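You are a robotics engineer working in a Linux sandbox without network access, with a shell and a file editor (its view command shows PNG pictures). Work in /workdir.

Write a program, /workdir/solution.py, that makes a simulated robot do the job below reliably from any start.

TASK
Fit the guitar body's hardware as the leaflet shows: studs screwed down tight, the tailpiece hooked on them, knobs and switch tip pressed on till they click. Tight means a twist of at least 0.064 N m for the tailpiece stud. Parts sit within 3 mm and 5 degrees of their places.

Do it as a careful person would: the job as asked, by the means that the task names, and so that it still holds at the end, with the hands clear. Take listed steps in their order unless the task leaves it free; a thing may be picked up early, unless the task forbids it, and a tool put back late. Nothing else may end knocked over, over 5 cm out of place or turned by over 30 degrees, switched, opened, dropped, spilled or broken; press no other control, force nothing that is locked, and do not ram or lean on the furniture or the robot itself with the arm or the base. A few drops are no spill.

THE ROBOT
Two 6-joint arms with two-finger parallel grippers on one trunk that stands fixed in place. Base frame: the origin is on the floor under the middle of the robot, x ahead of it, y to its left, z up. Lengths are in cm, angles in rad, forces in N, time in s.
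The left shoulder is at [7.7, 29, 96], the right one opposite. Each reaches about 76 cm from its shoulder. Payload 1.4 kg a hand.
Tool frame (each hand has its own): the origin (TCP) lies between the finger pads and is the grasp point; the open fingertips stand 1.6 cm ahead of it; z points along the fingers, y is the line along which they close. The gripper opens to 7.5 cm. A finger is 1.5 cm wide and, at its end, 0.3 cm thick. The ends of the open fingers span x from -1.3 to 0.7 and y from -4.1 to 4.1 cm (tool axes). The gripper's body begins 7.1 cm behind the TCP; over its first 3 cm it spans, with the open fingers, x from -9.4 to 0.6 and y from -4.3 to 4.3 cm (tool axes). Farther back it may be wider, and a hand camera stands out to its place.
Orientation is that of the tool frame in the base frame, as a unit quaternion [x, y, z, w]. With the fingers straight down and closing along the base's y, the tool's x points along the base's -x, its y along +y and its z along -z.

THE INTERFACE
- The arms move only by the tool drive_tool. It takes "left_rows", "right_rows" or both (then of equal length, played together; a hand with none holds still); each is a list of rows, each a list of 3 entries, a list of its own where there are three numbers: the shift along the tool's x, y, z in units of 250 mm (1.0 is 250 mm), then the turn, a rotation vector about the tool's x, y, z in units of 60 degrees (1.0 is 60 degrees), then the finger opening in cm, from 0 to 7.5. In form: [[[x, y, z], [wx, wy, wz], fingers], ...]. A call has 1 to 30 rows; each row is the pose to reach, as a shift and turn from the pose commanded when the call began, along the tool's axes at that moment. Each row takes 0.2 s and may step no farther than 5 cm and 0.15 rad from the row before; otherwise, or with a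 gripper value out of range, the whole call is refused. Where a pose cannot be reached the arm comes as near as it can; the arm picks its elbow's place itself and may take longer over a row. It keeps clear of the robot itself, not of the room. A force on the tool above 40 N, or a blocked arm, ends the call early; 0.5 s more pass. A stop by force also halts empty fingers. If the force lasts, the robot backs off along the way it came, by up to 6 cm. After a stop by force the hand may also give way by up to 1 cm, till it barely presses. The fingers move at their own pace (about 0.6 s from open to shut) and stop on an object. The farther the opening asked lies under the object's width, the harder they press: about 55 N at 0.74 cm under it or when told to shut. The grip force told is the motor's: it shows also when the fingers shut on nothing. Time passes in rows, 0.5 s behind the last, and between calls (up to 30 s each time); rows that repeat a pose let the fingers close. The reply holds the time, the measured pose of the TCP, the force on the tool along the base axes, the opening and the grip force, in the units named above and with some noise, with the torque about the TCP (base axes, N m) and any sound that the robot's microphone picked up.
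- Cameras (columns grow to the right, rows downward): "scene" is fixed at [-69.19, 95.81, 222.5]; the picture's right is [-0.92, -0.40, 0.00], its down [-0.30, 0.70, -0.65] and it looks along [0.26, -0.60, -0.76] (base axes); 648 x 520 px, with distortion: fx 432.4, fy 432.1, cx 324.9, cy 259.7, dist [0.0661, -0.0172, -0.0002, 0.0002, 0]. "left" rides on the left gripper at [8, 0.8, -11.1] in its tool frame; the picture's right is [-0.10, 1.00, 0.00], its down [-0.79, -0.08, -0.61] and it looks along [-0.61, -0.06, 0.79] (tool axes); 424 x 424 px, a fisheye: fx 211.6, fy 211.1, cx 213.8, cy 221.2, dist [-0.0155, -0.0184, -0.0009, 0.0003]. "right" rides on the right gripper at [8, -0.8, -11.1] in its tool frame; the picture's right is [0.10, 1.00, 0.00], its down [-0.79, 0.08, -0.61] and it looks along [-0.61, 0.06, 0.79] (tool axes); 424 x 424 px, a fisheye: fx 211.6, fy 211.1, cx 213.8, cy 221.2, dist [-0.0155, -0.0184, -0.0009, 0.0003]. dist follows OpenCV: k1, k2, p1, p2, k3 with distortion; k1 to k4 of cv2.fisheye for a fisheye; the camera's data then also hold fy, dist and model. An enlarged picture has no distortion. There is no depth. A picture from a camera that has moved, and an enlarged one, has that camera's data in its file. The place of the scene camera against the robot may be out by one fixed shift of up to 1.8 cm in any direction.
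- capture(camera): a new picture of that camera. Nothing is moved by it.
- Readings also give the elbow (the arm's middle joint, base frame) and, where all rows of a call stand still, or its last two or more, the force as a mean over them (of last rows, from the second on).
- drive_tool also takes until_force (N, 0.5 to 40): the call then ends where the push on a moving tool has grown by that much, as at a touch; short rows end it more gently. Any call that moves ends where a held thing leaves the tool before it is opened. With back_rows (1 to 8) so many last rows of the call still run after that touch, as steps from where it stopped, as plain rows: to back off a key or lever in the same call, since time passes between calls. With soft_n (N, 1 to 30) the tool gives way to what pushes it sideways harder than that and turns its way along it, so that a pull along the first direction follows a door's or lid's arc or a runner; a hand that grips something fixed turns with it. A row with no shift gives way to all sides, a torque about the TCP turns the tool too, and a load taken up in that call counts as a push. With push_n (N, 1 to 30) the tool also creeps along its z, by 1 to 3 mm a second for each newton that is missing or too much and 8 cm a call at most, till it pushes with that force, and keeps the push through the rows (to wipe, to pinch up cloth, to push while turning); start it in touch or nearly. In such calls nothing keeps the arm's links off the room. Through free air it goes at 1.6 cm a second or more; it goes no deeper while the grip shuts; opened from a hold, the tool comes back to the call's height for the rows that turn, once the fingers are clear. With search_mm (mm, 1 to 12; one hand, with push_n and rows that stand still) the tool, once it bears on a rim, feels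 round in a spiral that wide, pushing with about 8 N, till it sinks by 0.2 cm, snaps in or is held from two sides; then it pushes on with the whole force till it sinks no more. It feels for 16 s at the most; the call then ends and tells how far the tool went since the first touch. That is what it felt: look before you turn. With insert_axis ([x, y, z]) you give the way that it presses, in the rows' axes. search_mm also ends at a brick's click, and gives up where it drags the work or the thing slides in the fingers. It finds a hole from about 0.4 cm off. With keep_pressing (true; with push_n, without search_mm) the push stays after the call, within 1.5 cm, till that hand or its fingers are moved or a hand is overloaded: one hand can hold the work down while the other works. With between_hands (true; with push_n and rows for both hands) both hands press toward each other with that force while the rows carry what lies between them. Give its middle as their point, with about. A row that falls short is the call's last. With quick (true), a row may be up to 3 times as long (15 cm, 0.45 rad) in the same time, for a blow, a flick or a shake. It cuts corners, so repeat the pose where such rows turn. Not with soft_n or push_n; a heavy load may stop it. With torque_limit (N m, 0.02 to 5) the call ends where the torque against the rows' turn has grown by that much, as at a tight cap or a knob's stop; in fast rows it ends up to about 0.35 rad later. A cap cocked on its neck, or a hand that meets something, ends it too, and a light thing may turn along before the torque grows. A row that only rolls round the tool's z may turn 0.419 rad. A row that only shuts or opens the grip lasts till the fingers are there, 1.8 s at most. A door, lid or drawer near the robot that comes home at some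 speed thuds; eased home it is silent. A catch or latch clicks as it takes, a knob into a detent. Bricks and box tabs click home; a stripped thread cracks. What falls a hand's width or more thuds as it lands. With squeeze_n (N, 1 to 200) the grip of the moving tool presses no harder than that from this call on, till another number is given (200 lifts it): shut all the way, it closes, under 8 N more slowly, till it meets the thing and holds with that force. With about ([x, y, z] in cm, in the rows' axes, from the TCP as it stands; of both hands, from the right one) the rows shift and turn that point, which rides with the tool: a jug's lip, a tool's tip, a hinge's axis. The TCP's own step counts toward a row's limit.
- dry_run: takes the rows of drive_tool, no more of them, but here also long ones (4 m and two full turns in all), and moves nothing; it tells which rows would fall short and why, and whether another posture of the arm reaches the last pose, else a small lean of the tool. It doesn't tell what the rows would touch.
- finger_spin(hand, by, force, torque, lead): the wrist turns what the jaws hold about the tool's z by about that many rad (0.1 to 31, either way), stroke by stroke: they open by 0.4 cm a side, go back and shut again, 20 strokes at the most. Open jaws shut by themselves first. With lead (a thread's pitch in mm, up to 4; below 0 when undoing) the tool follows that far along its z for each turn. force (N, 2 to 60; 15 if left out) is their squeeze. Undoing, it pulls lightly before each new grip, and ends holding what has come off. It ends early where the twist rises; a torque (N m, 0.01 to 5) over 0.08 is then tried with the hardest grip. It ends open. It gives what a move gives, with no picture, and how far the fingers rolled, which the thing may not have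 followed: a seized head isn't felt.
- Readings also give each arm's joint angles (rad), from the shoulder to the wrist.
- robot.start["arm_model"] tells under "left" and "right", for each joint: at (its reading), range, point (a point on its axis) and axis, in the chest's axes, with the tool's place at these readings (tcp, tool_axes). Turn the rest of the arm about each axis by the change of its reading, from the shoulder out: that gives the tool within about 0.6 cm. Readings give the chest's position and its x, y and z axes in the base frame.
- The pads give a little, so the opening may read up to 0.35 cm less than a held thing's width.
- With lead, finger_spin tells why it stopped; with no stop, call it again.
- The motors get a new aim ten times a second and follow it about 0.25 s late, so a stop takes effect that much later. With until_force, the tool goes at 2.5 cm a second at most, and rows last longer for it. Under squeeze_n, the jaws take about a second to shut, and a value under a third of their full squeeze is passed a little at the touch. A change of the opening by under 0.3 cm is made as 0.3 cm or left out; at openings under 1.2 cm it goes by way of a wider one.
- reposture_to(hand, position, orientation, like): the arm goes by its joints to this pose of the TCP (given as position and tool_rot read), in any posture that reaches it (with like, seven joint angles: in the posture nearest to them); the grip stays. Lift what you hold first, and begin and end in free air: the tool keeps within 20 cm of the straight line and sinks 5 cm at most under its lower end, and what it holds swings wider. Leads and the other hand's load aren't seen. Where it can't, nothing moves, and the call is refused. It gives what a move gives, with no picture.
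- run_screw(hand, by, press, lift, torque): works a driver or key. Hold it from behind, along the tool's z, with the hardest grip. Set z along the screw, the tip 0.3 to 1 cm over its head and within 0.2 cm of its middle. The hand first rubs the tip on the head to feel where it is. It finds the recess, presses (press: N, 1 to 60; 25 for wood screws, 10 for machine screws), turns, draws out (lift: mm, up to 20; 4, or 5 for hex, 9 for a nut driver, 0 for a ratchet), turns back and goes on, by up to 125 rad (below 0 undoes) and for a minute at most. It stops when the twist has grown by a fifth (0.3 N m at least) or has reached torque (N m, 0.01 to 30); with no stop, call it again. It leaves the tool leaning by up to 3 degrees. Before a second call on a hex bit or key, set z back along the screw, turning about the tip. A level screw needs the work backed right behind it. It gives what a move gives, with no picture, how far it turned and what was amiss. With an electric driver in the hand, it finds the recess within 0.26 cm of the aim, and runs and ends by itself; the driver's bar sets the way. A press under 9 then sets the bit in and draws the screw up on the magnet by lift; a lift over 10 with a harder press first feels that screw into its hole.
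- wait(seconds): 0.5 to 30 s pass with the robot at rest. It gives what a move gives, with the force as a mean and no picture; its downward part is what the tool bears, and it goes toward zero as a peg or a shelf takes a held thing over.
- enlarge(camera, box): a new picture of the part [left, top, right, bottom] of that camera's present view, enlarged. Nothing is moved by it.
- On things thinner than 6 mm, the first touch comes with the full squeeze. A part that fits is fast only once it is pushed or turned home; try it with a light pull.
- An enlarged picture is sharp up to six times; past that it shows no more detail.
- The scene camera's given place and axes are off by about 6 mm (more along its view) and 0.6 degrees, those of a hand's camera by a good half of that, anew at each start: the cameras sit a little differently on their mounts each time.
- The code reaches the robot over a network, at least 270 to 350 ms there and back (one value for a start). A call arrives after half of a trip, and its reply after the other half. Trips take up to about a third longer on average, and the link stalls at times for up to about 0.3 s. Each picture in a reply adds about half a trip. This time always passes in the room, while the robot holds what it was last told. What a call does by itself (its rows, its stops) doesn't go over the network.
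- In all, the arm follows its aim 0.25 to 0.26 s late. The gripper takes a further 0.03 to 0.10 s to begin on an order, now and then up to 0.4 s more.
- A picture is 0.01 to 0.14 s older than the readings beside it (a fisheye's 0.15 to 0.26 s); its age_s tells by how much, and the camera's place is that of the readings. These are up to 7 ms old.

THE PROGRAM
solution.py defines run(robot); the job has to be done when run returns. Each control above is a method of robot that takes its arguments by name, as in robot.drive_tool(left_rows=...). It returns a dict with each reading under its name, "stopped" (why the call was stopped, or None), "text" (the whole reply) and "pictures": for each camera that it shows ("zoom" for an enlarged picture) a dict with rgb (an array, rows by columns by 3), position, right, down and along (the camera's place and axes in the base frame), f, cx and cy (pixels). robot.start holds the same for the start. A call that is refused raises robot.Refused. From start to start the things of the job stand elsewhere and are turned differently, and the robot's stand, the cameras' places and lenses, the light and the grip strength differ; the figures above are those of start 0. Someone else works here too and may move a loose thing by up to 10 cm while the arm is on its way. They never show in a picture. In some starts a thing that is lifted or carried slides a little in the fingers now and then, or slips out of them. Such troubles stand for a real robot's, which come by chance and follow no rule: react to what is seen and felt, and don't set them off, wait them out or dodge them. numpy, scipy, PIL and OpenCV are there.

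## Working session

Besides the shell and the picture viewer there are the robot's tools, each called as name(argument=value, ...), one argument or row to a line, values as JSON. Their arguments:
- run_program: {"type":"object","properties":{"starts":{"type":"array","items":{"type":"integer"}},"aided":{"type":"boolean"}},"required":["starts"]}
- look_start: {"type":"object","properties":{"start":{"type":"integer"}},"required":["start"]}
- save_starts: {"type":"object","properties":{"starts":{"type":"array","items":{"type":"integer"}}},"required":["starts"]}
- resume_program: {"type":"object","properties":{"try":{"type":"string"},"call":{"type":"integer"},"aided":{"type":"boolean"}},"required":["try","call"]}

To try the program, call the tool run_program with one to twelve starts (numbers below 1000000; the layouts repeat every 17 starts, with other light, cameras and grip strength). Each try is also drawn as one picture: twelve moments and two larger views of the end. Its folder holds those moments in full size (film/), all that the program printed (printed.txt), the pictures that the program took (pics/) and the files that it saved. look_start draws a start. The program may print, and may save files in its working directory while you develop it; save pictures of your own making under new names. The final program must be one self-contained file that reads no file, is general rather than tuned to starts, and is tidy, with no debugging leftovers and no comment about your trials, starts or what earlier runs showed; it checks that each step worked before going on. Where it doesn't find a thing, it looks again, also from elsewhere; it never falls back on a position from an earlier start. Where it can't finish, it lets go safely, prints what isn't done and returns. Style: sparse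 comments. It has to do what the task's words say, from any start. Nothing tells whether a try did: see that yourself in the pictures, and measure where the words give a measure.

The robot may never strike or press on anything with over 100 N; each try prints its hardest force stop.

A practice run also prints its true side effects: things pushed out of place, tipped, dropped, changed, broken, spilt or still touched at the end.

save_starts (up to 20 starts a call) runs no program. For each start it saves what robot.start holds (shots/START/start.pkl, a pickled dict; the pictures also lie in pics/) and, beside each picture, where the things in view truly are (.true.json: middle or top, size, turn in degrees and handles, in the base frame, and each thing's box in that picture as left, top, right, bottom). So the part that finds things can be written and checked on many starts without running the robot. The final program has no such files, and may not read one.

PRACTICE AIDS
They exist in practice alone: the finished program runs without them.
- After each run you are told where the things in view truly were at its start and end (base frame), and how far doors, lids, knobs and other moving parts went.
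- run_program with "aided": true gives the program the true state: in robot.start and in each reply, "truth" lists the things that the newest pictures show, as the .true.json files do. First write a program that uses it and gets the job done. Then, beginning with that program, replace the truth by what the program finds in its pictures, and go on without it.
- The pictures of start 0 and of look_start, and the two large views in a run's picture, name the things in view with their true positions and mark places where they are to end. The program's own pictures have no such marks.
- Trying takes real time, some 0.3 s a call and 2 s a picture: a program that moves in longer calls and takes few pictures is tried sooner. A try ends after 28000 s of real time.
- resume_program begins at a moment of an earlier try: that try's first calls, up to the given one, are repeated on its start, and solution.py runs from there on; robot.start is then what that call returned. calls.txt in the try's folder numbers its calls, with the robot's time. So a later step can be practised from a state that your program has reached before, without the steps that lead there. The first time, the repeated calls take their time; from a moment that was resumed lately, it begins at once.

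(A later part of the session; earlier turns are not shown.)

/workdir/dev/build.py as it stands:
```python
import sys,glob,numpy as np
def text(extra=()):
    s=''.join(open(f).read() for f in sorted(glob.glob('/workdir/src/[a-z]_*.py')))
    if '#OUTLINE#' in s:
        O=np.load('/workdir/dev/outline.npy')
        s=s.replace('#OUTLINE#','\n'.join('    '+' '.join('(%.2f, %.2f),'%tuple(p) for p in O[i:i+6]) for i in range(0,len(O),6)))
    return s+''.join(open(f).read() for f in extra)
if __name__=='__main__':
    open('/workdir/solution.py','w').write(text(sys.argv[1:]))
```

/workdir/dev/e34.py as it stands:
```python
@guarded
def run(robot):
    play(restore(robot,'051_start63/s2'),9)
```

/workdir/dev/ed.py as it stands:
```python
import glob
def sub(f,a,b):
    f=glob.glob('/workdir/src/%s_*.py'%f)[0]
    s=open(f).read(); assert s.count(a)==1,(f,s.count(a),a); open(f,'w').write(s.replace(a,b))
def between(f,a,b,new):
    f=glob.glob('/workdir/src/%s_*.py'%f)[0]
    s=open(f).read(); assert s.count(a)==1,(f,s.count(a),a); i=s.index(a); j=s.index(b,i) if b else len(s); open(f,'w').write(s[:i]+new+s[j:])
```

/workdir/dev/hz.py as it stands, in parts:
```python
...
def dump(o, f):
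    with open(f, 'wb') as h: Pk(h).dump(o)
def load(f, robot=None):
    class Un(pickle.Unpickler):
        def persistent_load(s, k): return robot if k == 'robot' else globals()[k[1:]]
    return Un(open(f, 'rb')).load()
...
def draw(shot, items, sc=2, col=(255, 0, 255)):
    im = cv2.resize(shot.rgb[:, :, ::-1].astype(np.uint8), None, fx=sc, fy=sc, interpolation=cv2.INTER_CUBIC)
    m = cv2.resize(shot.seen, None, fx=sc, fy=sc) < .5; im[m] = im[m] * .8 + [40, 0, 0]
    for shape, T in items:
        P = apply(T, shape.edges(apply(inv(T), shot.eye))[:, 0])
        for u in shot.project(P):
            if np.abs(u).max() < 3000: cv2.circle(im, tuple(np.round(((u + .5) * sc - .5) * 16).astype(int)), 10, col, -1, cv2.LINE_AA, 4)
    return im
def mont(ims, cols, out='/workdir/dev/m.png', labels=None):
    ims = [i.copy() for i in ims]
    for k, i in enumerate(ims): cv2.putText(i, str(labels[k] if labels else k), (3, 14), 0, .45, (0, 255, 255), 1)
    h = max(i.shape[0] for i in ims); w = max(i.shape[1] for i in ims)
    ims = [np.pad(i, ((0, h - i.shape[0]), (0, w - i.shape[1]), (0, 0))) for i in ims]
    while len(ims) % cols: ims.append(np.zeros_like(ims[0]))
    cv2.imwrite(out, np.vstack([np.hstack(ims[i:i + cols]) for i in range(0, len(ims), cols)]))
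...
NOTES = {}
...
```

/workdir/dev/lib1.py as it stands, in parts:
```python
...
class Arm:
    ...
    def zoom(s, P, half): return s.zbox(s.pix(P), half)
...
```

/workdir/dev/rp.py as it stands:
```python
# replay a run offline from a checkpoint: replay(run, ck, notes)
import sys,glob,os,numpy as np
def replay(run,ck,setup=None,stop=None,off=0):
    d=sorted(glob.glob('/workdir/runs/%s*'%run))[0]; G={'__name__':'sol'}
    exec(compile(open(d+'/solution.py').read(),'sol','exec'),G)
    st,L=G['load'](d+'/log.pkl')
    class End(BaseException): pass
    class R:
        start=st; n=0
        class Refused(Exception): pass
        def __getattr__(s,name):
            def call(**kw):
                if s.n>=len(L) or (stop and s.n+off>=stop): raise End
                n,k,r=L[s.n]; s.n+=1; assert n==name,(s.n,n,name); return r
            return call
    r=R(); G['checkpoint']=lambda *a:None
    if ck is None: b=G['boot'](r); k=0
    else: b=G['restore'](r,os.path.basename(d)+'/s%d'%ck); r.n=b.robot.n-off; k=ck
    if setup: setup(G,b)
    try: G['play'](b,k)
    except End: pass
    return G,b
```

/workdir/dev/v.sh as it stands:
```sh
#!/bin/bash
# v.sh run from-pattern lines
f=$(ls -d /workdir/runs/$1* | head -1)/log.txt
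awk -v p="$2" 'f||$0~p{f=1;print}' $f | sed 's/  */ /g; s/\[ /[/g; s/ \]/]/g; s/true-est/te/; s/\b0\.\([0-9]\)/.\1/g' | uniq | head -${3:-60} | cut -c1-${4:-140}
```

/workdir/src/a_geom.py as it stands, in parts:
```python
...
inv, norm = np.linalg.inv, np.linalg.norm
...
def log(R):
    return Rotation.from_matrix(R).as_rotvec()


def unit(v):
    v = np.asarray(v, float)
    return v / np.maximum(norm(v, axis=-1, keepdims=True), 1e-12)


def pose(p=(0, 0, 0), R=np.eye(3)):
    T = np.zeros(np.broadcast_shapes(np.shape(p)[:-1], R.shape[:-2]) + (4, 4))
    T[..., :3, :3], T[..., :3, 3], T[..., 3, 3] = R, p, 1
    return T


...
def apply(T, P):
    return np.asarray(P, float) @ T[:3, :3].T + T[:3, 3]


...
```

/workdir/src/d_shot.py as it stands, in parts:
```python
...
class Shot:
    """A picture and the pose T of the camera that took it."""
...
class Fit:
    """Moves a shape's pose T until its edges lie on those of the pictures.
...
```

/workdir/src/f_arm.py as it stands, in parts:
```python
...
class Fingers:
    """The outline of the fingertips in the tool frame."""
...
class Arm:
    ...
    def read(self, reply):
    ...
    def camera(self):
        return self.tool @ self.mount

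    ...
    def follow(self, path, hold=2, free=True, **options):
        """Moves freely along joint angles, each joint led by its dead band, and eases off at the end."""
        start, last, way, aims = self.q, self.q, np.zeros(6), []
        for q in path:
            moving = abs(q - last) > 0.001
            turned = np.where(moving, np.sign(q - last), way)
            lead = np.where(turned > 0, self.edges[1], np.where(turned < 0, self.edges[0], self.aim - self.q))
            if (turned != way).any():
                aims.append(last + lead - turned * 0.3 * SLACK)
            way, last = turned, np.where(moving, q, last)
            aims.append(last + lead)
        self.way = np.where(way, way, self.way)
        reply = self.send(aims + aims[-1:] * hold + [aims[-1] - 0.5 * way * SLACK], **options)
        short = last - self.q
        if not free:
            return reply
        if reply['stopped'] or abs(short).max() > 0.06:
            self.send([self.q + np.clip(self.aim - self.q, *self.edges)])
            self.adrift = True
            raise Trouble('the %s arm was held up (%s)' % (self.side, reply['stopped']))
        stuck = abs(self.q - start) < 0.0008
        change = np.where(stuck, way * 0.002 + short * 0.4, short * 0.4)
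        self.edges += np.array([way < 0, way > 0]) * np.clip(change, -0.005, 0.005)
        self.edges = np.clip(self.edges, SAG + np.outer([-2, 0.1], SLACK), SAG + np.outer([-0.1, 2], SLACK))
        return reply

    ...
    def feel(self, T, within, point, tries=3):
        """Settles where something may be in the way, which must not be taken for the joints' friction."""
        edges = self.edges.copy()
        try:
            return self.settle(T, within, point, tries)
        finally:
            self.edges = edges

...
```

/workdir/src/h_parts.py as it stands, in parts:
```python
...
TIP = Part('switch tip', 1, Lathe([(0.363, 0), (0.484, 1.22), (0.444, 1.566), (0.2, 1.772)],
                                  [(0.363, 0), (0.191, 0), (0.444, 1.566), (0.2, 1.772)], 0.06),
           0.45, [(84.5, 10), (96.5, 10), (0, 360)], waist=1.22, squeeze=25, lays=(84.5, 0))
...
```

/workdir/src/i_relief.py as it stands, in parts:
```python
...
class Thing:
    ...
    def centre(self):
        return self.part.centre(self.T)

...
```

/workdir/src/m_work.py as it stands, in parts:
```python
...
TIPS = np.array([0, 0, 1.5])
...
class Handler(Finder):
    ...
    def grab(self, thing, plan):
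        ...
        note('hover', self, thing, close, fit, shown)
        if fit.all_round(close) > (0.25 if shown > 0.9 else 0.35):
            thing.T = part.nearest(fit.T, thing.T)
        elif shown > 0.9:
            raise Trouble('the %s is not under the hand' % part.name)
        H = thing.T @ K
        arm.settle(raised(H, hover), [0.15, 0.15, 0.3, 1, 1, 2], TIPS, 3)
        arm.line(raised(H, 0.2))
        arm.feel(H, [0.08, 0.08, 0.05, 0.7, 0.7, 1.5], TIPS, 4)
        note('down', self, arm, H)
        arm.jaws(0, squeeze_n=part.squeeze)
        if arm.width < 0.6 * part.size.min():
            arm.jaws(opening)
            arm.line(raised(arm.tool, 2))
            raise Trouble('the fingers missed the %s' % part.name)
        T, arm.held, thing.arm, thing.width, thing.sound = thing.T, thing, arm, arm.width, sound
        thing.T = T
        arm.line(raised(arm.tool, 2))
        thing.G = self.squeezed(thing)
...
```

```bash
cd /workdir/dev; ls ../runs/052_start63/ ../runs/052_start63/pics | head -50; cat cut.py; python3 cut.py 052 "[0,1,2,3,4,5,6,7,8,9,10,11]"
```

```text
../runs/052_start63/:
calls.txt
film
film.png
log.pkl
log.txt
pics
printed.txt
show0.png
solution.py
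views.pkl

../runs/052_start63/pics:
347_zoom.json
347_zoom.png
351_right.json
351_right.png
352_zoom.json
352_zoom.png
355_right.json
355_right.png
356_zoom.json
356_zoom.png
366_right.json
366_right.png
367_zoom.json
367_zoom.png
371_right.json
371_right.png
372_zoom.json
372_zoom.png
382_right.json
382_right.png
383_zoom.json
383_zoom.png
386_right.json
386_right.png
387_zoom.json
387_zoom.png
398_right.json
398_right.png
399_zoom.json
399_zoom.png
401_right.json
401_right.png
402_zoom.json
402_zoom.png
405_right.json
405_right.png
406_zoom.json
# cut.py run first last : tiles of the show*.png by running number
import sys,glob,cv2,numpy as np
d=sorted(glob.glob('/workdir/runs/%s*'%sys.argv[1]))[0]; T=[]
for k in eval(sys.argv[2]):
    im=cv2.imread(d+'/show%d.png'%(k//20)); w=im.shape[1]//5; h=424; j=k%20
    t=im[j//5*h:j//5*h+h,j%5*w:j%5*w+w].copy(); cv2.putText(t,str(k),(3,410),0,.6,(0,255,255),1); T.append(cv2.resize(t,(330,330),interpolation=cv2.INTER_AREA))
c=min(len(T),5)
while len(T)%c: T.append(T[0]*0)
cv2.imwrite('/workdir/dev/m.png',np.vstack([np.hstack(T[i:i+c]) for i in range(0,len(T),c)]))
```

View /workdir/dev/m.png

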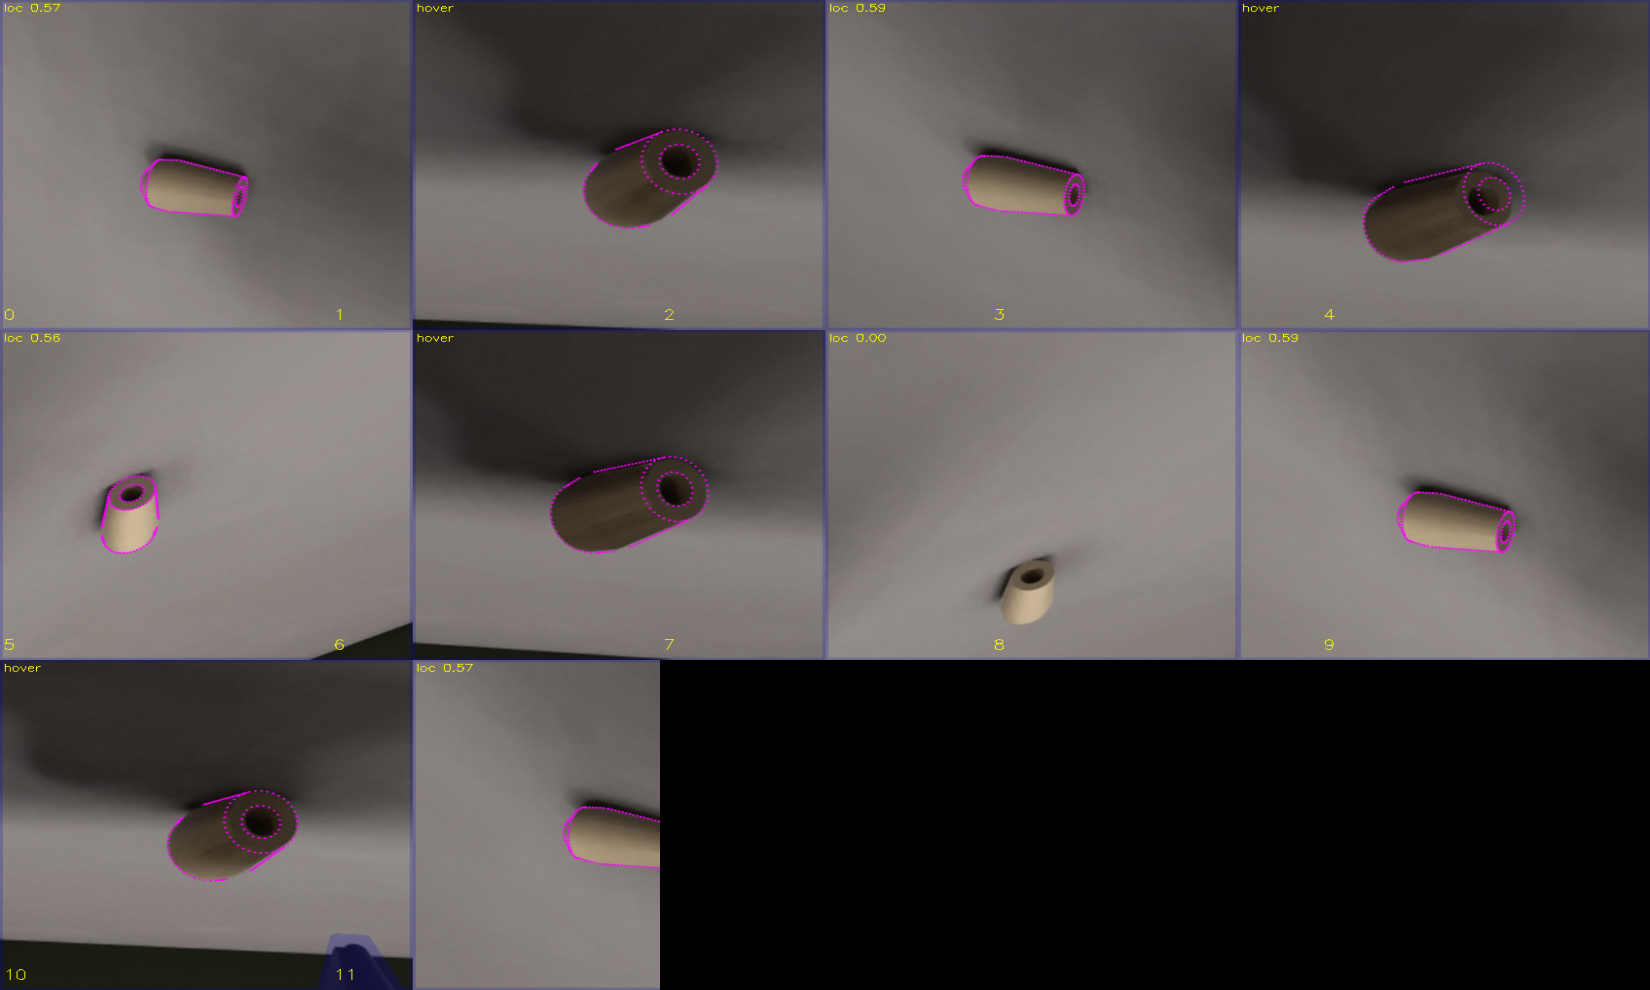

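```bash
cd /workdir/dev; cat > /tmp/p.py <<'E'
from ed import *
sub('f',"abs(short).max() > 0.06:","abs(short).max() > np.interp(last[2], [0.45, 0.75], [0.16, 0.06]):")
sub('m',"""        arm.feel(H, [0.08, 0.08, 0.05, 0.7, 0.7, 1.5], TIPS, 4)
""","""        arm.feel(H, [0.08, 0.08, 0.05, 0.7, 0.7, 1.5], TIPS, 4)
        arm.feel(H, [0.2, 0.2, 0.6, 3, 3, 5], TIPS, 8)
""")
E
PYTHONPATH=. python3 /tmp/p.py; cd ..; python3 dev/build.py dev/hz.py dev/e32.py dev/e34.py
```

```text
(no output)
```

resume_program(
  try="051_start63",
  call=306,
  aided=true,
)

```text
start 63: the program ran to its end; ended at 778 s after 102 calls; force stops 0; side effects: none; picture: runs/053_start63/film.png
truly, at the start (base frame, cm): soapbar pickup middle [65.5, -25.5, 75.1], turned 90.0 degrees; soapbar pickup middle [54.8, -30.1, 75.1], turned -91.0 degrees; tailpiece middle [56.5, 29.1, 77.0], turned -90.0 degrees; bridge middle [56.5, 34.5, 76.9], turned -90.0 degrees; tailpiece stud middle [33.4, 30.3, 74.6], turned -94.0 degrees; control knob middle [52.1, -23.8, 74.8], turned 74.0 degrees; control knob middle [31.9, -25.4, 75.2], turned 104.0 degrees; control knob middle [38.5, -34.3, 74.8], turned -47.0 degrees; bass ukulele neck middle [39.0, -64.5, 75.4], turned -90.0 degrees; purple power lead middle [38.7, 57.5, 74.3]; purple power plug middle [48.5, 53.5, 74.6], turned -90.0 degrees; knob board middle [39.5, -24.6, 74.8], turned -86.0 degrees; parts board middle [50.0, 32.0, 75.1], turned -90.0 degrees; orange patch plug middle [48.6, 68.5, 74.7], turned -90.0 degrees
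truly, at the end (base frame, cm): soapbar pickup middle [49.5, -6.2, 78.3], turned 90.0 degrees; soapbar pickup middle [49.5, 2.6, 78.3], turned 90.0 degrees; tailpiece middle [56.5, 29.1, 77.0], turned -90.0 degrees; bridge middle [56.5, 34.5, 76.9], turned -90.0 degrees; tailpiece stud middle [33.4, 30.3, 74.6], turned -94.0 degrees; control knob middle [52.1, -23.8, 74.8], turned 74.0 degrees; control knob middle [31.9, -25.4, 75.2], turned 104.0 degrees; control knob middle [38.5, -34.3, 74.8], turned -47.0 degrees; switch tip middle [74.1, -32.5, 74.4], turned 43.0 degrees; purple power lead middle [38.7, 57.5, 74.3]; bass ukulele neck middle [39.0, -64.5, 75.4], turned -90.0 degrees; purple power plug middle [48.5, 53.5, 74.6], turned -90.0 degrees; purple power plug middle [48.5, 61.5, 74.6], turned -90.0 degrees; knob board middle [39.5, -24.6, 74.8], turned -86.0 degrees; orange patch plug middle [48.6, 68.5, 74.7], turned -90.0 degrees; parts board middle [50.0, 32.0, 75.1], turned -90.0 degrees
Trying again: the fingers missed the switch tip
Trying again: a pose is out of reach
Trying again: the switch tip is not under the hand
Trying again: a pose is out of reach
Trying again: the fingers missed the switch tip
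Trying again: the fingers missed the switch tip
HOPELESS too many troubles
undone ['stud', 'stud', 'tailpiece', 'bridge', 'knob', 'knob', 'knob', 'switch tip'] real 127
```

```bash
cd /workdir/dev; ./v.sh 053 "seat 9" 70 150
```

```text
== seat 9 switch tip real 0
 locate switch tip .53 [24.81 -35.46 -3.98] ax h-29 t86.3 te [-.21 -.09 -.02] y43 t85 #310
 pick r 16.6 y-14 t-54 r0 o3.1 
 sight r .00 n=0 [0. 0. 0. 0. 0. 0.]
 hover .44 shown 1.00 [.1 .16 -.03 .52 1.02 1.79]
 down [-.06 .03 -.43 -.15 -.47 -.03]
Trying again: the fingers missed the switch tip
 sight r .78 n=50 [.27 -.11 -.08 .05 -.26 .01]
 locate switch tip .59 [24.95 -35.5 -4.] ax h-29 t85.7 te [-.35 -.05 -0.] y43 t85 #328
 pick r 19.1 y0 t-54 r0 o3.6 
 sight r .00 n=0 [0. 0. 0. 0. 0. 0.]
 hover .39 shown 1.00 [.2 -.04 .23 .41 .96 5.07]
Trying again: a pose is out of reach
 sight r .19 n=50 [.02 .01 .03 -.01 .01 .1]
 locate switch tip .00 [0. 0. .89] ax h0 t0.0 te [24.6 -35.55 -4.89] y43 t85 #338
 sight r .00 n=0 [0. 0. 0. 0. 0. 0.]
 locate switch tip .63 [24.9 -35.48 -3.97] ax h-30 t85.9 te [-.3 -.07 -.03] y43 t85 #341
 pick r 21.6 y-15 t-54 r0 o3.1 
 sight r .00 n=0 [0. 0. 0. 0. 0. 0.]
 hover .12 shown 1.00 [-.15 -.16 -.26 0. .03 1.22]
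Trying again: the switch tip is not under the hand
 sight r .00 n=0 [0. 0. 0. 0. 0. 0.]
 locate switch tip .65 [24.9 -35.45 -3.97] ax h-30 t85.8 te [-.3 -.1 -.03] y43 t85 #350
 pick r 23.4 y0 t-54 r0 o3.6 
 sight r .00 n=0 [0. 0. 0. 0. 0. 0.]
 hover .35 shown 1.00 [.07 -.26 -.03 .48 1.04 4.05]
Trying again: a pose is out of reach
 sight r .16 n=52 [.11 0. .04 .07 -.09 -.33]
 locate switch tip .00 [0. 0. .89] ax h0 t0.0 te [24.6 -35.55 -4.89] y43 t85 #361
 sight r .00 n=0 [0. 0. 0. 0. 0. 0.]
 locate switch tip .66 [24.83 -35.46 -3.96] ax h-30 t85.5 te [-.23 -.09 -.04] y43 t85 #364
 pick r 25.7 y-15 t-54 r0 o3.1 
 sight r .00 n=0 [0. 0. 0. 0. 0. 0.]
 hover .41 shown 1.00 [.04 -.04 -.04 .63 1.27 3.04]
 down [0. 0. -.07 .12 .76 -.02]
Trying again: the fingers missed the switch tip
 sight r .00 n=0 [0. 0. 0. 0. 0. 0.]
 locate switch tip .65 [24.88 -35.44 -3.96] ax h-30 t85.6 te [-.28 -.11 -.04] y43 t85 #388
 pick r 27.8 y0 t-54 r0 o3.6 
 sight r .00 n=0 [0. 0. 0. 0. 0. 0.]
 hover .45 shown 1.00 [.08 -.25 -.07 .45 1.01 4.42]
 down [.09 -.07 .36 -.14 -.55 .08]
Trying again: the fingers missed the switch tip
HOPELESS too many troubles
undone ['stud', 'stud', 'tailpiece', 'bridge', 'knob', 'knob', 'knob', 'switch tip'] real 127
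```

```bash
cd /workdir; sed -n '366,388p' runs/053_start63/calls.txt | cut -c1-150; cat > solution.py <<'E'
import numpy as np, cv2
def run(robot):
    print(robot.start['right_position'], robot.start['right_tool_rot'], robot.start['right_gripper_width'])
    a=robot.capture(camera='right')['pictures']['right']['rgb']
    b=robot.enlarge(camera='right',box=[160,170,280,290])['pictures']['zoom']['rgb']
    cv2.imwrite('both.png',cv2.resize(np.hstack([a,cv2.resize(b,(424,424))])[:,:,::-1],None,fx=1.5,fy=1.5))
E
```

```text
366 696.8 s drive_tool
367 697.1 s capture
368 697.6 s enlarge
369 699.5 s drive_tool
370 701.4 s drive_tool
371 703.0 s drive_tool
372 704.9 s drive_tool
373 706.5 s drive_tool
374 708.1 s drive_tool
375 709.9 s drive_tool
376 711.7 s drive_tool
377 713.4 s drive_tool
378 715.2 s drive_tool
379 716.8 s drive_tool
380 718.5 s drive_tool
381 720.2 s drive_tool
382 722.8 s drive_tool
383 724.5 s drive_tool
384 726.3 s drive_tool
385 733.4 s drive_tool
386 734.4 s drive_tool
387 734.7 s capture
388 735.3 s enlarge
```

resume_program(
  try="053_start63",
  call=381,
  aided=true,
)

```text
start 63: the program ran to its end; ended at 721 s after 2 calls; force stops 0; side effects: none; picture: runs/054_start63/film.png
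truly, at the start (base frame, cm): soapbar pickup middle [65.5, -25.5, 75.1], turned 90.0 degrees; soapbar pickup middle [54.8, -30.1, 75.1], turned -91.0 degrees; tailpiece middle [56.5, 29.1, 77.0], turned -90.0 degrees; bridge middle [56.5, 34.5, 76.9], turned -90.0 degrees; tailpiece stud middle [33.4, 30.3, 74.6], turned -94.0 degrees; control knob middle [52.1, -23.8, 74.8], turned 74.0 degrees; control knob middle [31.9, -25.4, 75.2], turned 104.0 degrees; control knob middle [38.5, -34.3, 74.8], turned -47.0 degrees; bass ukulele neck middle [39.0, -64.5, 75.4], turned -90.0 degrees; purple power lead middle [38.7, 57.5, 74.3]; purple power plug middle [48.5, 53.5, 74.6], turned -90.0 degrees; knob board middle [39.5, -24.6, 74.8], turned -86.0 degrees; parts board middle [50.0, 32.0, 75.1], turned -90.0 degrees; orange patch plug middle [48.6, 68.5, 74.7], turned -90.0 degrees
truly, at the end (base frame, cm): soapbar pickup middle [49.5, -6.2, 78.3], turned 90.0 degrees; soapbar pickup middle [49.5, 2.6, 78.3], turned 90.0 degrees; tailpiece middle [56.5, 29.1, 77.0], turned -90.0 degrees; bridge middle [56.5, 34.5, 76.9], turned -90.0 degrees; control knob middle [52.1, -23.8, 74.8], turned 74.0 degrees; control knob middle [31.9, -25.4, 75.2], turned 104.0 degrees; control knob middle [38.5, -34.3, 74.8], turned -47.0 degrees; switch tip middle [74.1, -32.5, 74.4], turned 43.0 degrees; purple power lead middle [38.7, 57.5, 74.3]; knob board middle [39.5, -24.6, 74.8], turned -86.0 degrees; leaflet middle [78.7, 3.4, 87.3], turned -82.0 degrees; orange patch plug middle [48.6, 68.5, 74.7], turned -90.0 degrees; parts board middle [50.0, 32.0, 75.1], turned -90.0 degrees; guitar body middle [49.5, 3.0, 77.3], turned -90.0 degrees; bass ukulele neck middle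 [39.0, -64.5, 75.4], turned -90.0 degrees; leaflet middle [79.9, -75.0, 87.3], turned -90.0 degrees
[73.34, -32.28, 74.03] [0.103, 0.912, -0.057, 0.392] 3.1
```

```bash
cd /workdir; ls runs | tail -2; cp runs/054*/both.png dev/m.png
```

```text
053_start63
054_start63
```

View /workdir/dev/m.png

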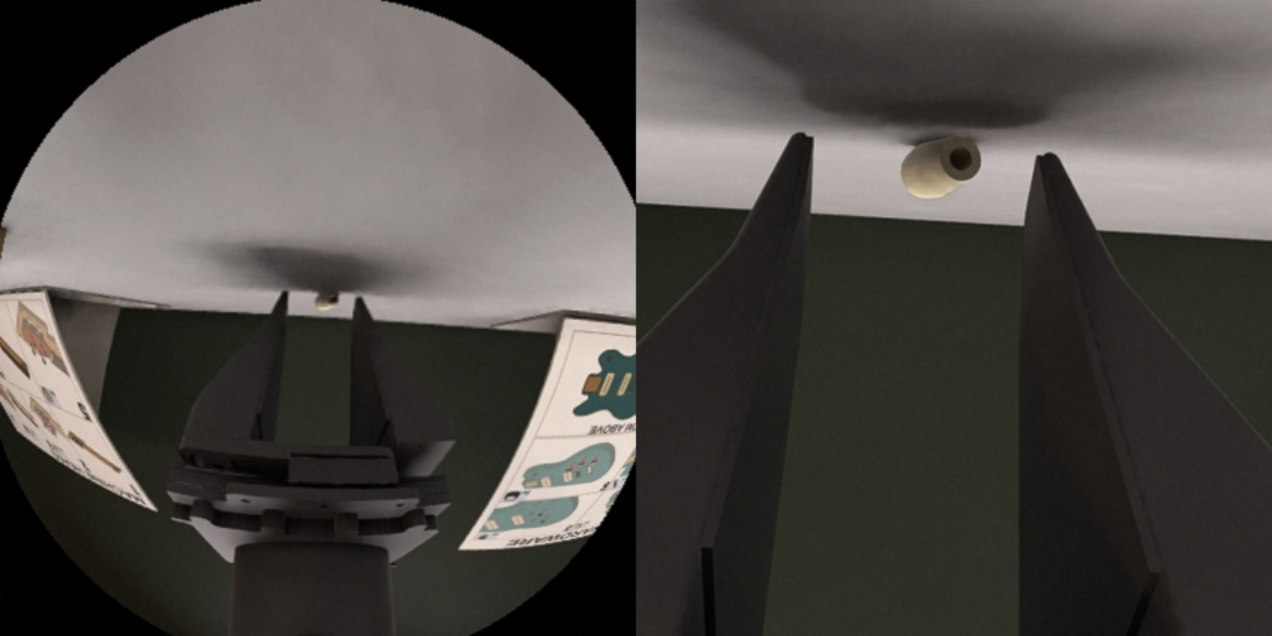

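```bash
cd /workdir/dev; cat > t66.py <<'E'
from rp import *
import sys,json,cv2
d='/workdir/runs/053_start63'; G={'__name__':'sol'}
exec(compile(open(d+'/solution.py').read(),'sol','exec'),G)
st,L=G['load'](d+'/log.pkl')
class End(BaseException): pass
class R:
    start=st; n=0
    class Refused(Exception): pass
    def __getattr__(s,name):
        def call(**kw):
            if s.n>=381-306: raise End
            n,k,r=L[s.n]; s.n+=1; assert n==name; return r
        return call
r=R(); G['checkpoint']=lambda *a:None
b=G['restore'](r,'051_start63/s2')
so=sys.stdout; sys.stdout=open('/dev/null','w')
try: G['play'](b,9)
except End: pass
sys.stdout=so
globals().update({k:v for k,v in G.items() if k not in('G','b','sys')})
A=b.right; th=b.seats[9].thing
print(np.round(A.tool,2),th.centre, apply(inv(A.tool),th.centre), norm(A.camera[:3,3]-th.centre), A.camera[:3,3])
f=sorted(glob.glob('/workdir/runs/054*/pics/*zoom.png'))[0]; pic=json.load(open(f[:-3]+'json')); pic['rgb']=cv2.imread(f)[:,:,::-1]
print({k:v for k,v in pic.items() if k!='rgb'})
f2=sorted(glob.glob('/workdir/runs/054*/pics/*right.png'))[-1]; p2=json.load(open(f2[:-3]+'json')); p2['rgb']=cv2.imread(f2)[:,:,::-1]
s=Shot(dict(A.lens,rgb=p2['rgb']),A.camera)
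im=draw(s,[(TIP.shape,th.T),(Fingers(3.1),A.tool)],6); cv2.imwrite('m.png',im[170*6:290*6,160*6:280*6])
E
python3 t66.py
```

```text
[[ -0.6    0.21   0.77  23.21]
 [  0.13   0.98  -0.16 -35.23]
 [ -0.79   0.    -0.62  -2.78]
 [  0.     0.     0.     1.  ]] [ 24.876 -35.497  -4.005] [-0.081  0.087  2.085] 15.411853838061797 [  9.732 -33.194  -2.307]
{'position': [59.91, -29.85, 75.75], 'right': [0.1665, 0.9816, -0.0939], 'down': [0.1151, 0.0752, 0.9905], 'along': [0.9793, -0.1758, -0.1004], 'f': 696.4, 'cx': 188.5, 'cy': 178.9, 'age_s': 0.234}
```

View /workdir/dev/m.png

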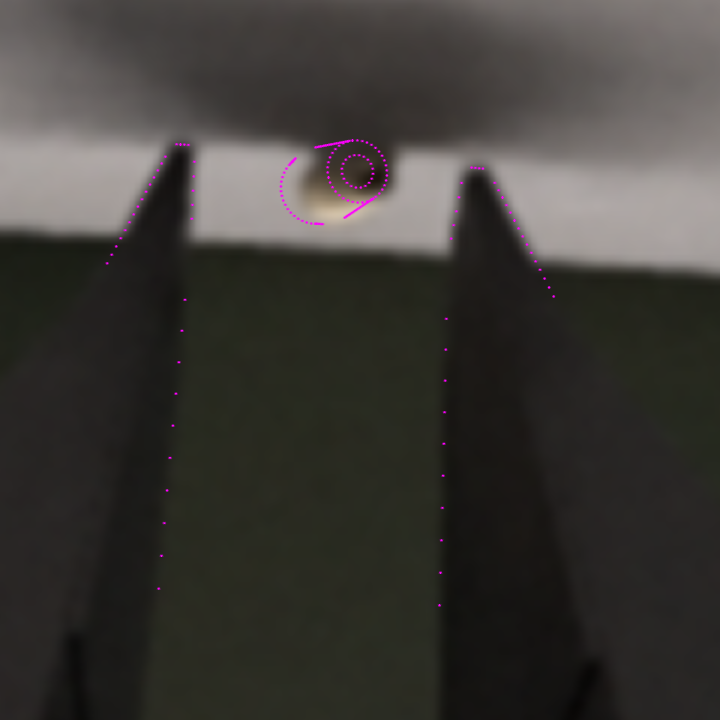

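```bash
cd /workdir/dev; cat >> t66.py <<'E'
s=Shot(pic,A.camera); print(pic['rgb'].shape)
ims=[draw(s,[(TIP.shape,th.T),(Fingers(3.1),A.tool)],2)]
ray=unit(th.centre-s.eye)
for d in (0,1,2,3):
    f=Fit(TIP.shape,pose(d*ray)@th.T,[s],[1,1,1,.05,.05,.1],np.geomspace(.4,.04,8),th.centre+d*ray)
    print(d,f.support,norm(TIP.centre(f.T)-s.eye),np.round(TIP.centre(f.T),2))
ims.append(draw(s,[(TIP.shape,f.T)],2))
mont(ims,2)
for k in (368,):
    n,kw,r=L[k-307]; print(n,kw,r['pictures']['zoom']['position'],r['pictures']['zoom']['f'])
for k in range(365,382):
    n,kw,r=L[k-307]; print(k,n,r.get('right_position'),r.get('right_tool_rot'),r.get('right_force'),r.get('right_torque'))
E
python3 t66.py | tail -24
```

```text
{'position': [59.91, -29.85, 75.75], 'right': [0.1665, 0.9816, -0.0939], 'down': [0.1151, 0.0752, 0.9905], 'along': [0.9793, -0.1758, -0.1004], 'f': 696.4, 'cx': 188.5, 'cy': 178.9, 'age_s': 0.234}
(424, 424, 3)
0 0.7164798638962763 17.955026355772866 [ 27.41 -35.67  -4.27]
1 0.7219812563620678 17.964342269231555 [ 27.42 -35.67  -4.27]
2 0.4651921852433573 17.875911709990234 [ 27.32 -35.72  -4.27]
3 0.4766432985342977 18.074369851613707 [ 27.52 -35.75  -4.27]
enlarge {'camera': 'right', 'box': [191, 158, 240, 207]} [ 59.83 -28.94  76.51] 1581.7
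365 drive_tool [67.47, -26.32, 81.8] [0.808, -0.516, 0.283, 0.013] [0.0, -0.9, 0.8] [0.1, 0.04, 0.04]
366 drive_tool [73.17, -31.99, 75.26] [0.121, 0.903, -0.071, 0.407] [-6.3, -1.0, 2.4] [-0.03, 0.06, -0.03]
367 capture None None None None
368 enlarge None None None None
369 drive_tool [73.33, -32.23, 75.18] [0.104, 0.907, -0.057, 0.404] [-4.9, 0.6, 2.1] [-0.02, -0.1, -0.07]
370 drive_tool [73.18, -32.14, 73.71] [0.1, 0.913, -0.057, 0.391] [5.4, 1.1, 0.0] [-0.02, 0.09, -0.04]
371 drive_tool [73.47, -32.28, 73.78] [0.104, 0.909, -0.059, 0.4] [5.0, 0.0, -0.7] [0.0, 0.09, 0.08]
372 drive_tool [73.45, -32.31, 73.63] [0.105, 0.908, -0.059, 0.4] [0.5, 0.3, -1.2] [-0.01, -0.1, -0.01]
373 drive_tool [72.8, -32.16, 72.46] [0.102, 0.917, -0.057, 0.38] [9.4, 0.7, -4.4] [-0.06, 0.09, 0.0]
374 drive_tool [74.02, -32.33, 75.8] [0.107, 0.908, -0.058, 0.402] [1.4, -0.1, -2.3] [-0.01, -0.04, 0.09]
375 drive_tool [75.31, -32.2, 79.79] [0.107, 0.894, -0.05, 0.432] [-4.0, 0.2, 2.2] [-0.07, -0.04, -0.01]
376 drive_tool [74.13, -32.16, 73.89] [0.106, 0.905, -0.053, 0.409] [5.9, 0.8, -0.8] [-0.04, -0.06, -0.01]
377 drive_tool [73.74, -32.14, 73.99] [0.102, 0.909, -0.055, 0.402] [3.8, 0.2, -2.9] [0.02, -0.14, 0.0]
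378 drive_tool [73.33, -32.34, 75.27] [0.104, 0.91, -0.061, 0.398] [-12.8, 0.4, 2.3] [0.08, -0.13, 0.02]
379 drive_tool [74.15, -32.25, 76.0] [0.103, 0.902, -0.055, 0.415] [-8.5, 0.5, 2.5] [0.0, 0.03, -0.07]
380 drive_tool [73.58, -32.14, 74.29] [0.098, 0.91, -0.054, 0.398] [-6.0, 0.3, 1.1] [0.02, -0.06, -0.07]
381 drive_tool [73.32, -32.25, 74.01] [0.103, 0.912, -0.057, 0.392] [0.1, 0.2, 0.5] [0.02, -0.08, 0.08]
```

View /workdir/dev/m.png

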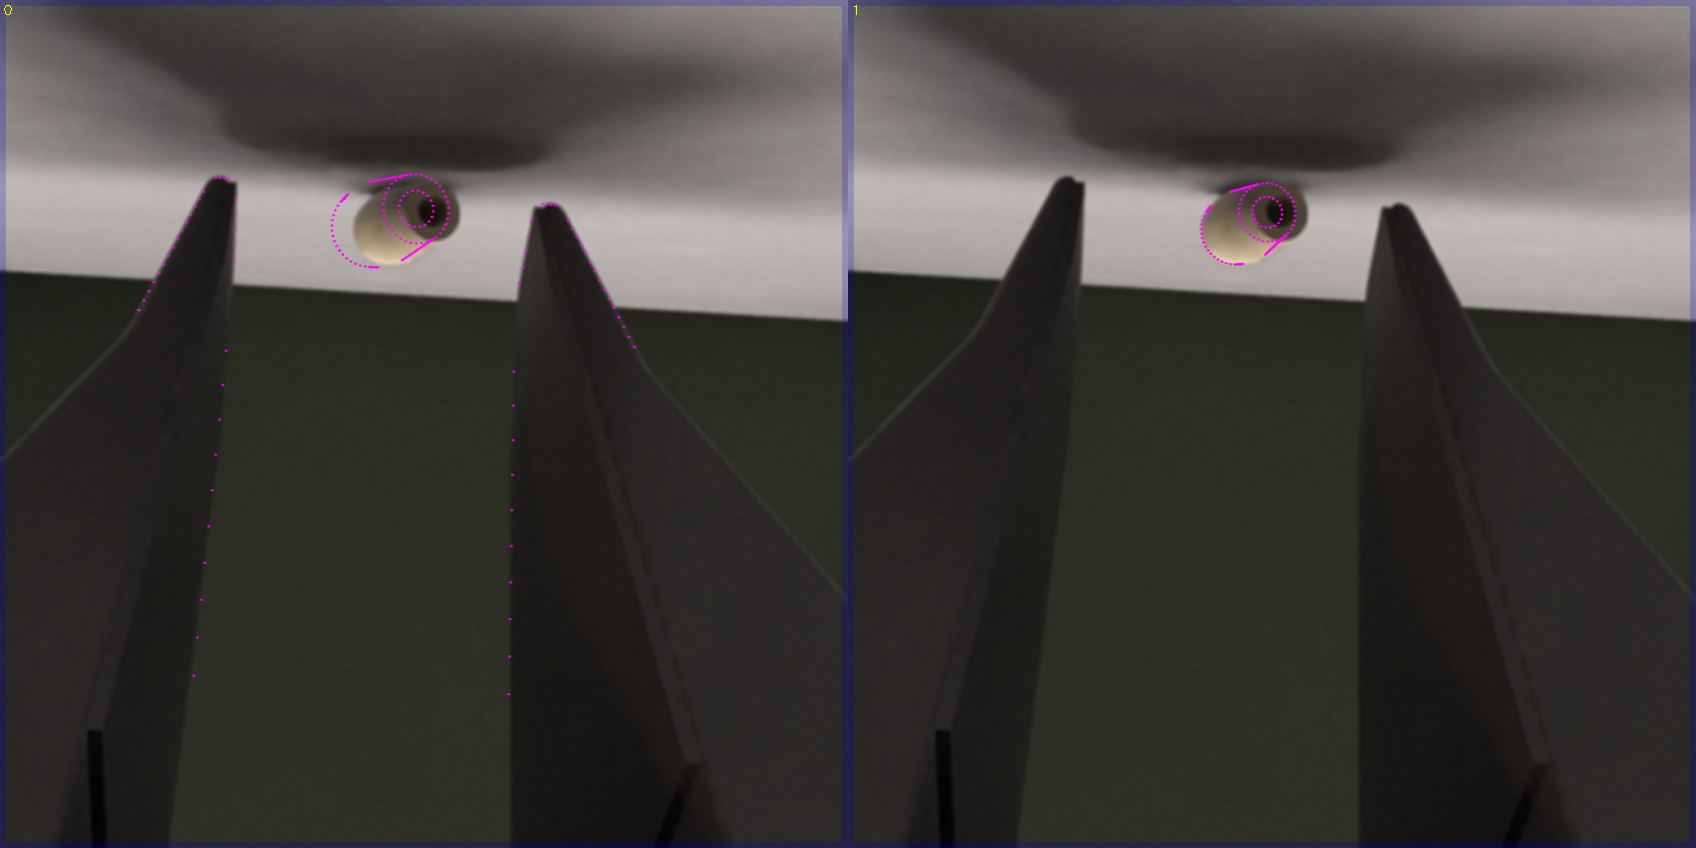

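```bash
cd /workdir/dev; cat > t67.py <<'E'
from rp import *
import sys,json,cv2
d='/workdir/runs/053_start63'; G={'__name__':'sol'}
exec(compile(open(d+'/solution.py').read(),'sol','exec'),G)
st,L=G['load'](d+'/log.pkl')
class End(BaseException): pass
class R:
    start=st; n=0
    class Refused(Exception): pass
    def __getattr__(s,name):
        def call(**kw):
            if s.n>=len(L): raise End
            n,k,r=L[s.n]; s.n+=1; assert n==name; return r
        return call
r=R(); G['checkpoint']=lambda *a:None
b=G['restore'](r,'051_start63/s2')
so=sys.stdout; sys.stdout=open('/dev/null','w')
globals().update({k:v for k,v in G.items() if k not in('G','b','sys')})
ims=[]
def free(kind,s,T):
    c=TIP.centre(T); ray=unit(c-s.eye)
    f=max((Fit(TIP.shape,pose(d*ray)@T,[s],[1,1,1,.05,.05,.1],np.geomspace(.4,.04,8),c+d*ray) for d in (0,1,2,3)),key=lambda f:f.support)
    print(kind,b.robot.n,'%.2f'%f.support,'believed %.2f'%norm(c-s.eye),'seen %.2f'%norm(TIP.centre(f.T)-s.eye),np.round(s.eye,1),file=so)
    ims.append(draw(s,[(TIP.shape,T)],1))
NOTES['hover']=lambda b,th,close,fit,shown: free('hover',close,fit.T)
NOTES['locate']=lambda b,th,close,score,T: score>.3 and free('locate',close,T)
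try: G['play'](b,9)
except End: pass
mont(ims,4)
E
python3 t67.py
```

```text
locate 310 0.69 believed 18.37 seen 18.49 [ 12.4 -44.1   6.4]
hover 314 0.85 believed 15.04 seen 15.88 [ 10.4 -33.   -0.7]
locate 328 0.77 believed 17.74 seen 17.80 [ 11.5 -43.4   4.5]
hover 332 0.85 believed 14.86 seen 15.91 [ 10.6 -36.9  -1.3]
locate 341 0.70 believed 24.52 seen 24.77 [ 14.7 -32.4  18.1]
hover 346 0.82 believed 15.48 seen 16.64 [  9.8 -32.4  -1.9]
locate 350 0.70 believed 23.26 seen 23.49 [ 14.3 -32.2  16.5]
hover 355 0.86 believed 14.67 seen 15.82 [ 10.6 -36.4  -1. ]
locate 364 0.72 believed 24.00 seen 24.18 [ 14.4 -32.5  17.4]
hover 368 0.79 believed 15.81 seen 16.74 [  9.6 -32.3  -1.5]
locate 388 0.71 believed 23.54 seen 23.71 [ 14.4 -32.3  16.9]
hover 392 0.84 believed 15.31 seen 16.18 [  9.9 -36.5  -1.5]
```

View /workdir/dev/m.png

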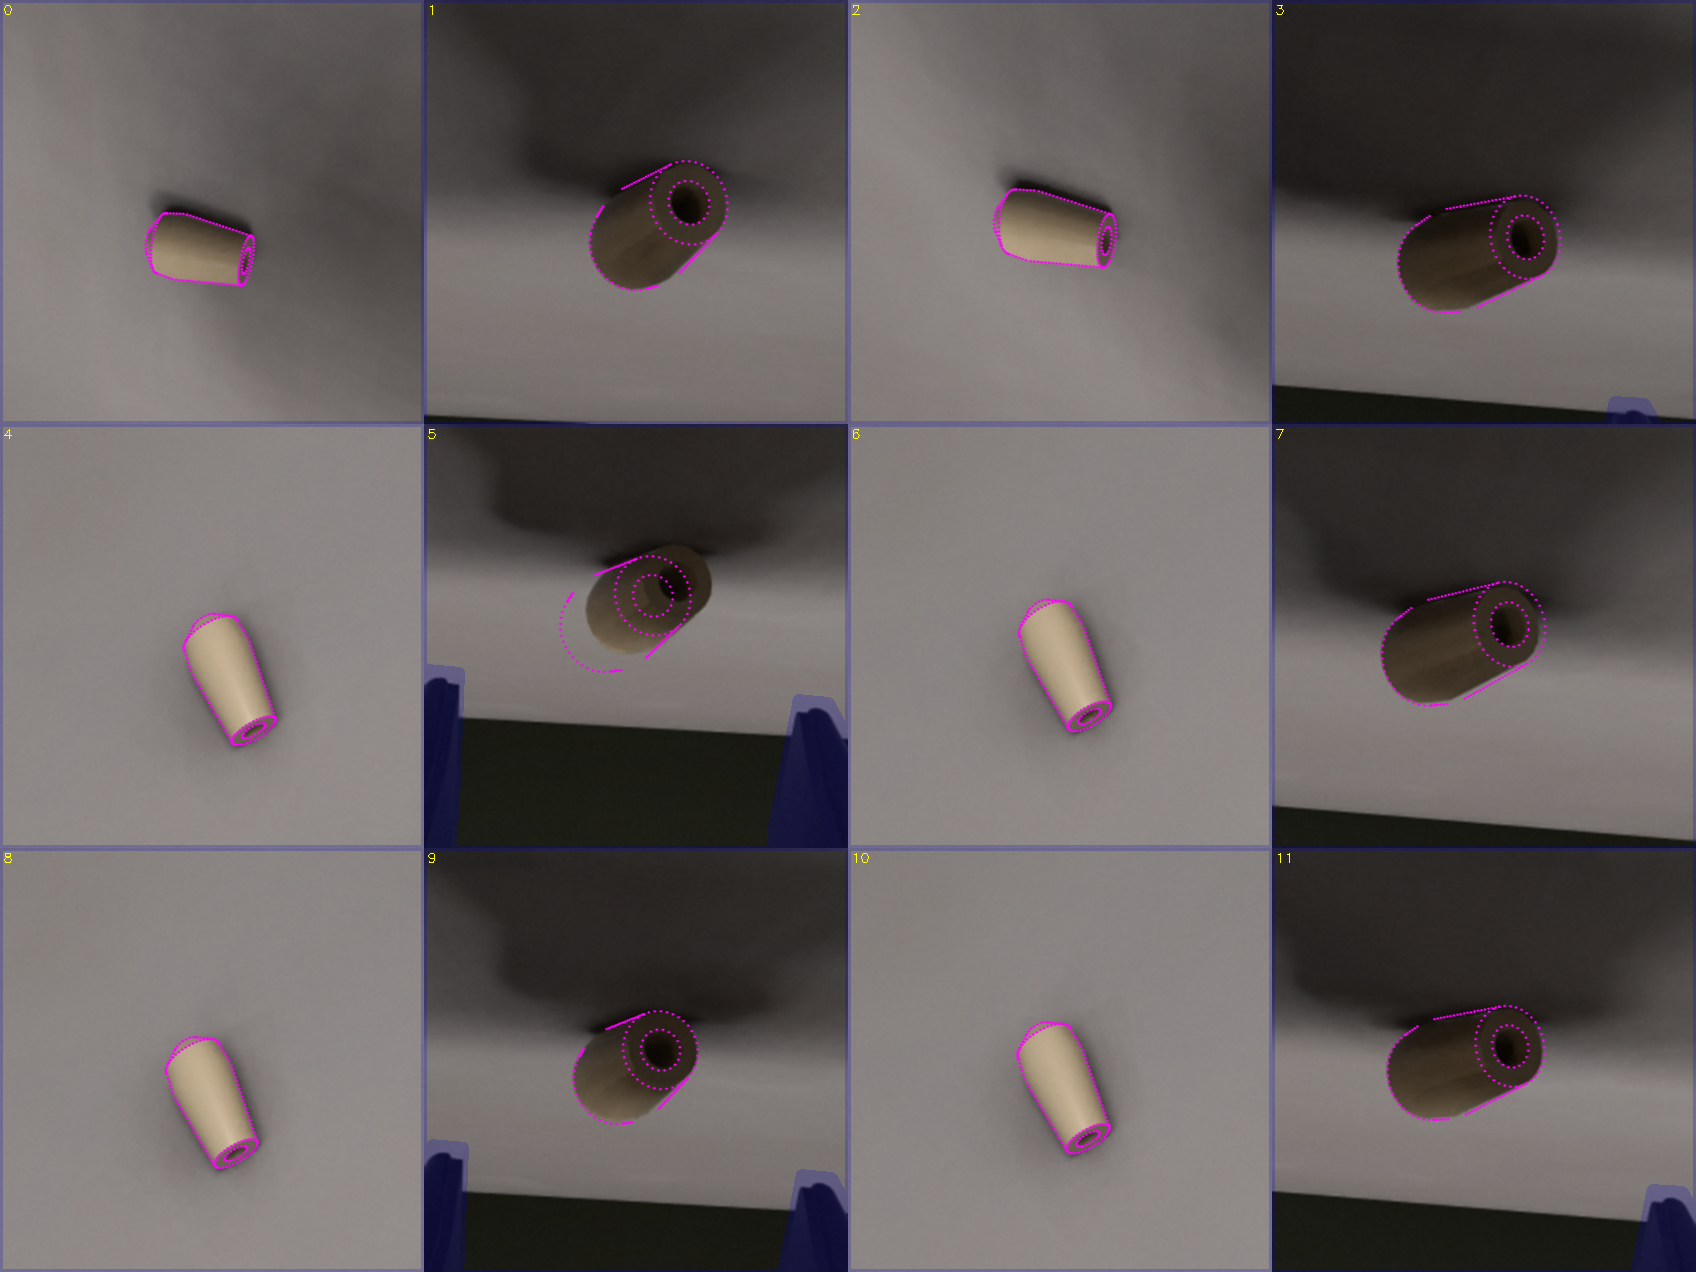

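```bash
cd /workdir; cat > solution.py <<'E'
import numpy as np, cv2, pickle
from scipy.spatial.transform import Rotation as R
def run(robot):
    ims=[]; out=[]; r=robot.start
    def shot():
        p=robot.enlarge(camera='right',box=[160,120,280,240])['pictures']['zoom']
        w=robot.capture(camera='right')
        ims.append(p['rgb']); out.append((r['right_position'],r['right_tool_rot'],r['right_joint angles'],p,w['pictures']['right'],w['truth']))
        print(r['right_position'],r['right_joint angles'],r['right_gripper_width'],r['right_force'])
    shot()
    r=robot.wait(seconds=2); shot()
    for d,g in (([0,0,0],0),([-1,0,3],3),([-3,0,0],3),([0,4,0],3)):
        v=R.from_quat(r['right_tool_rot']).inv().apply(d)/25
        r=robot.drive_tool(right_rows=[[list(v*s),[0,0,0],g] for s in (.25,.5,.75,1,1,1,1)]); shot()
    cv2.imwrite('both.png',np.vstack([np.hstack(ims[:3]),np.hstack(ims[3:])])[:,:,::-1]); pickle.dump(out,open('out.pkl','wb'))
E
```

```text
(no output)
```

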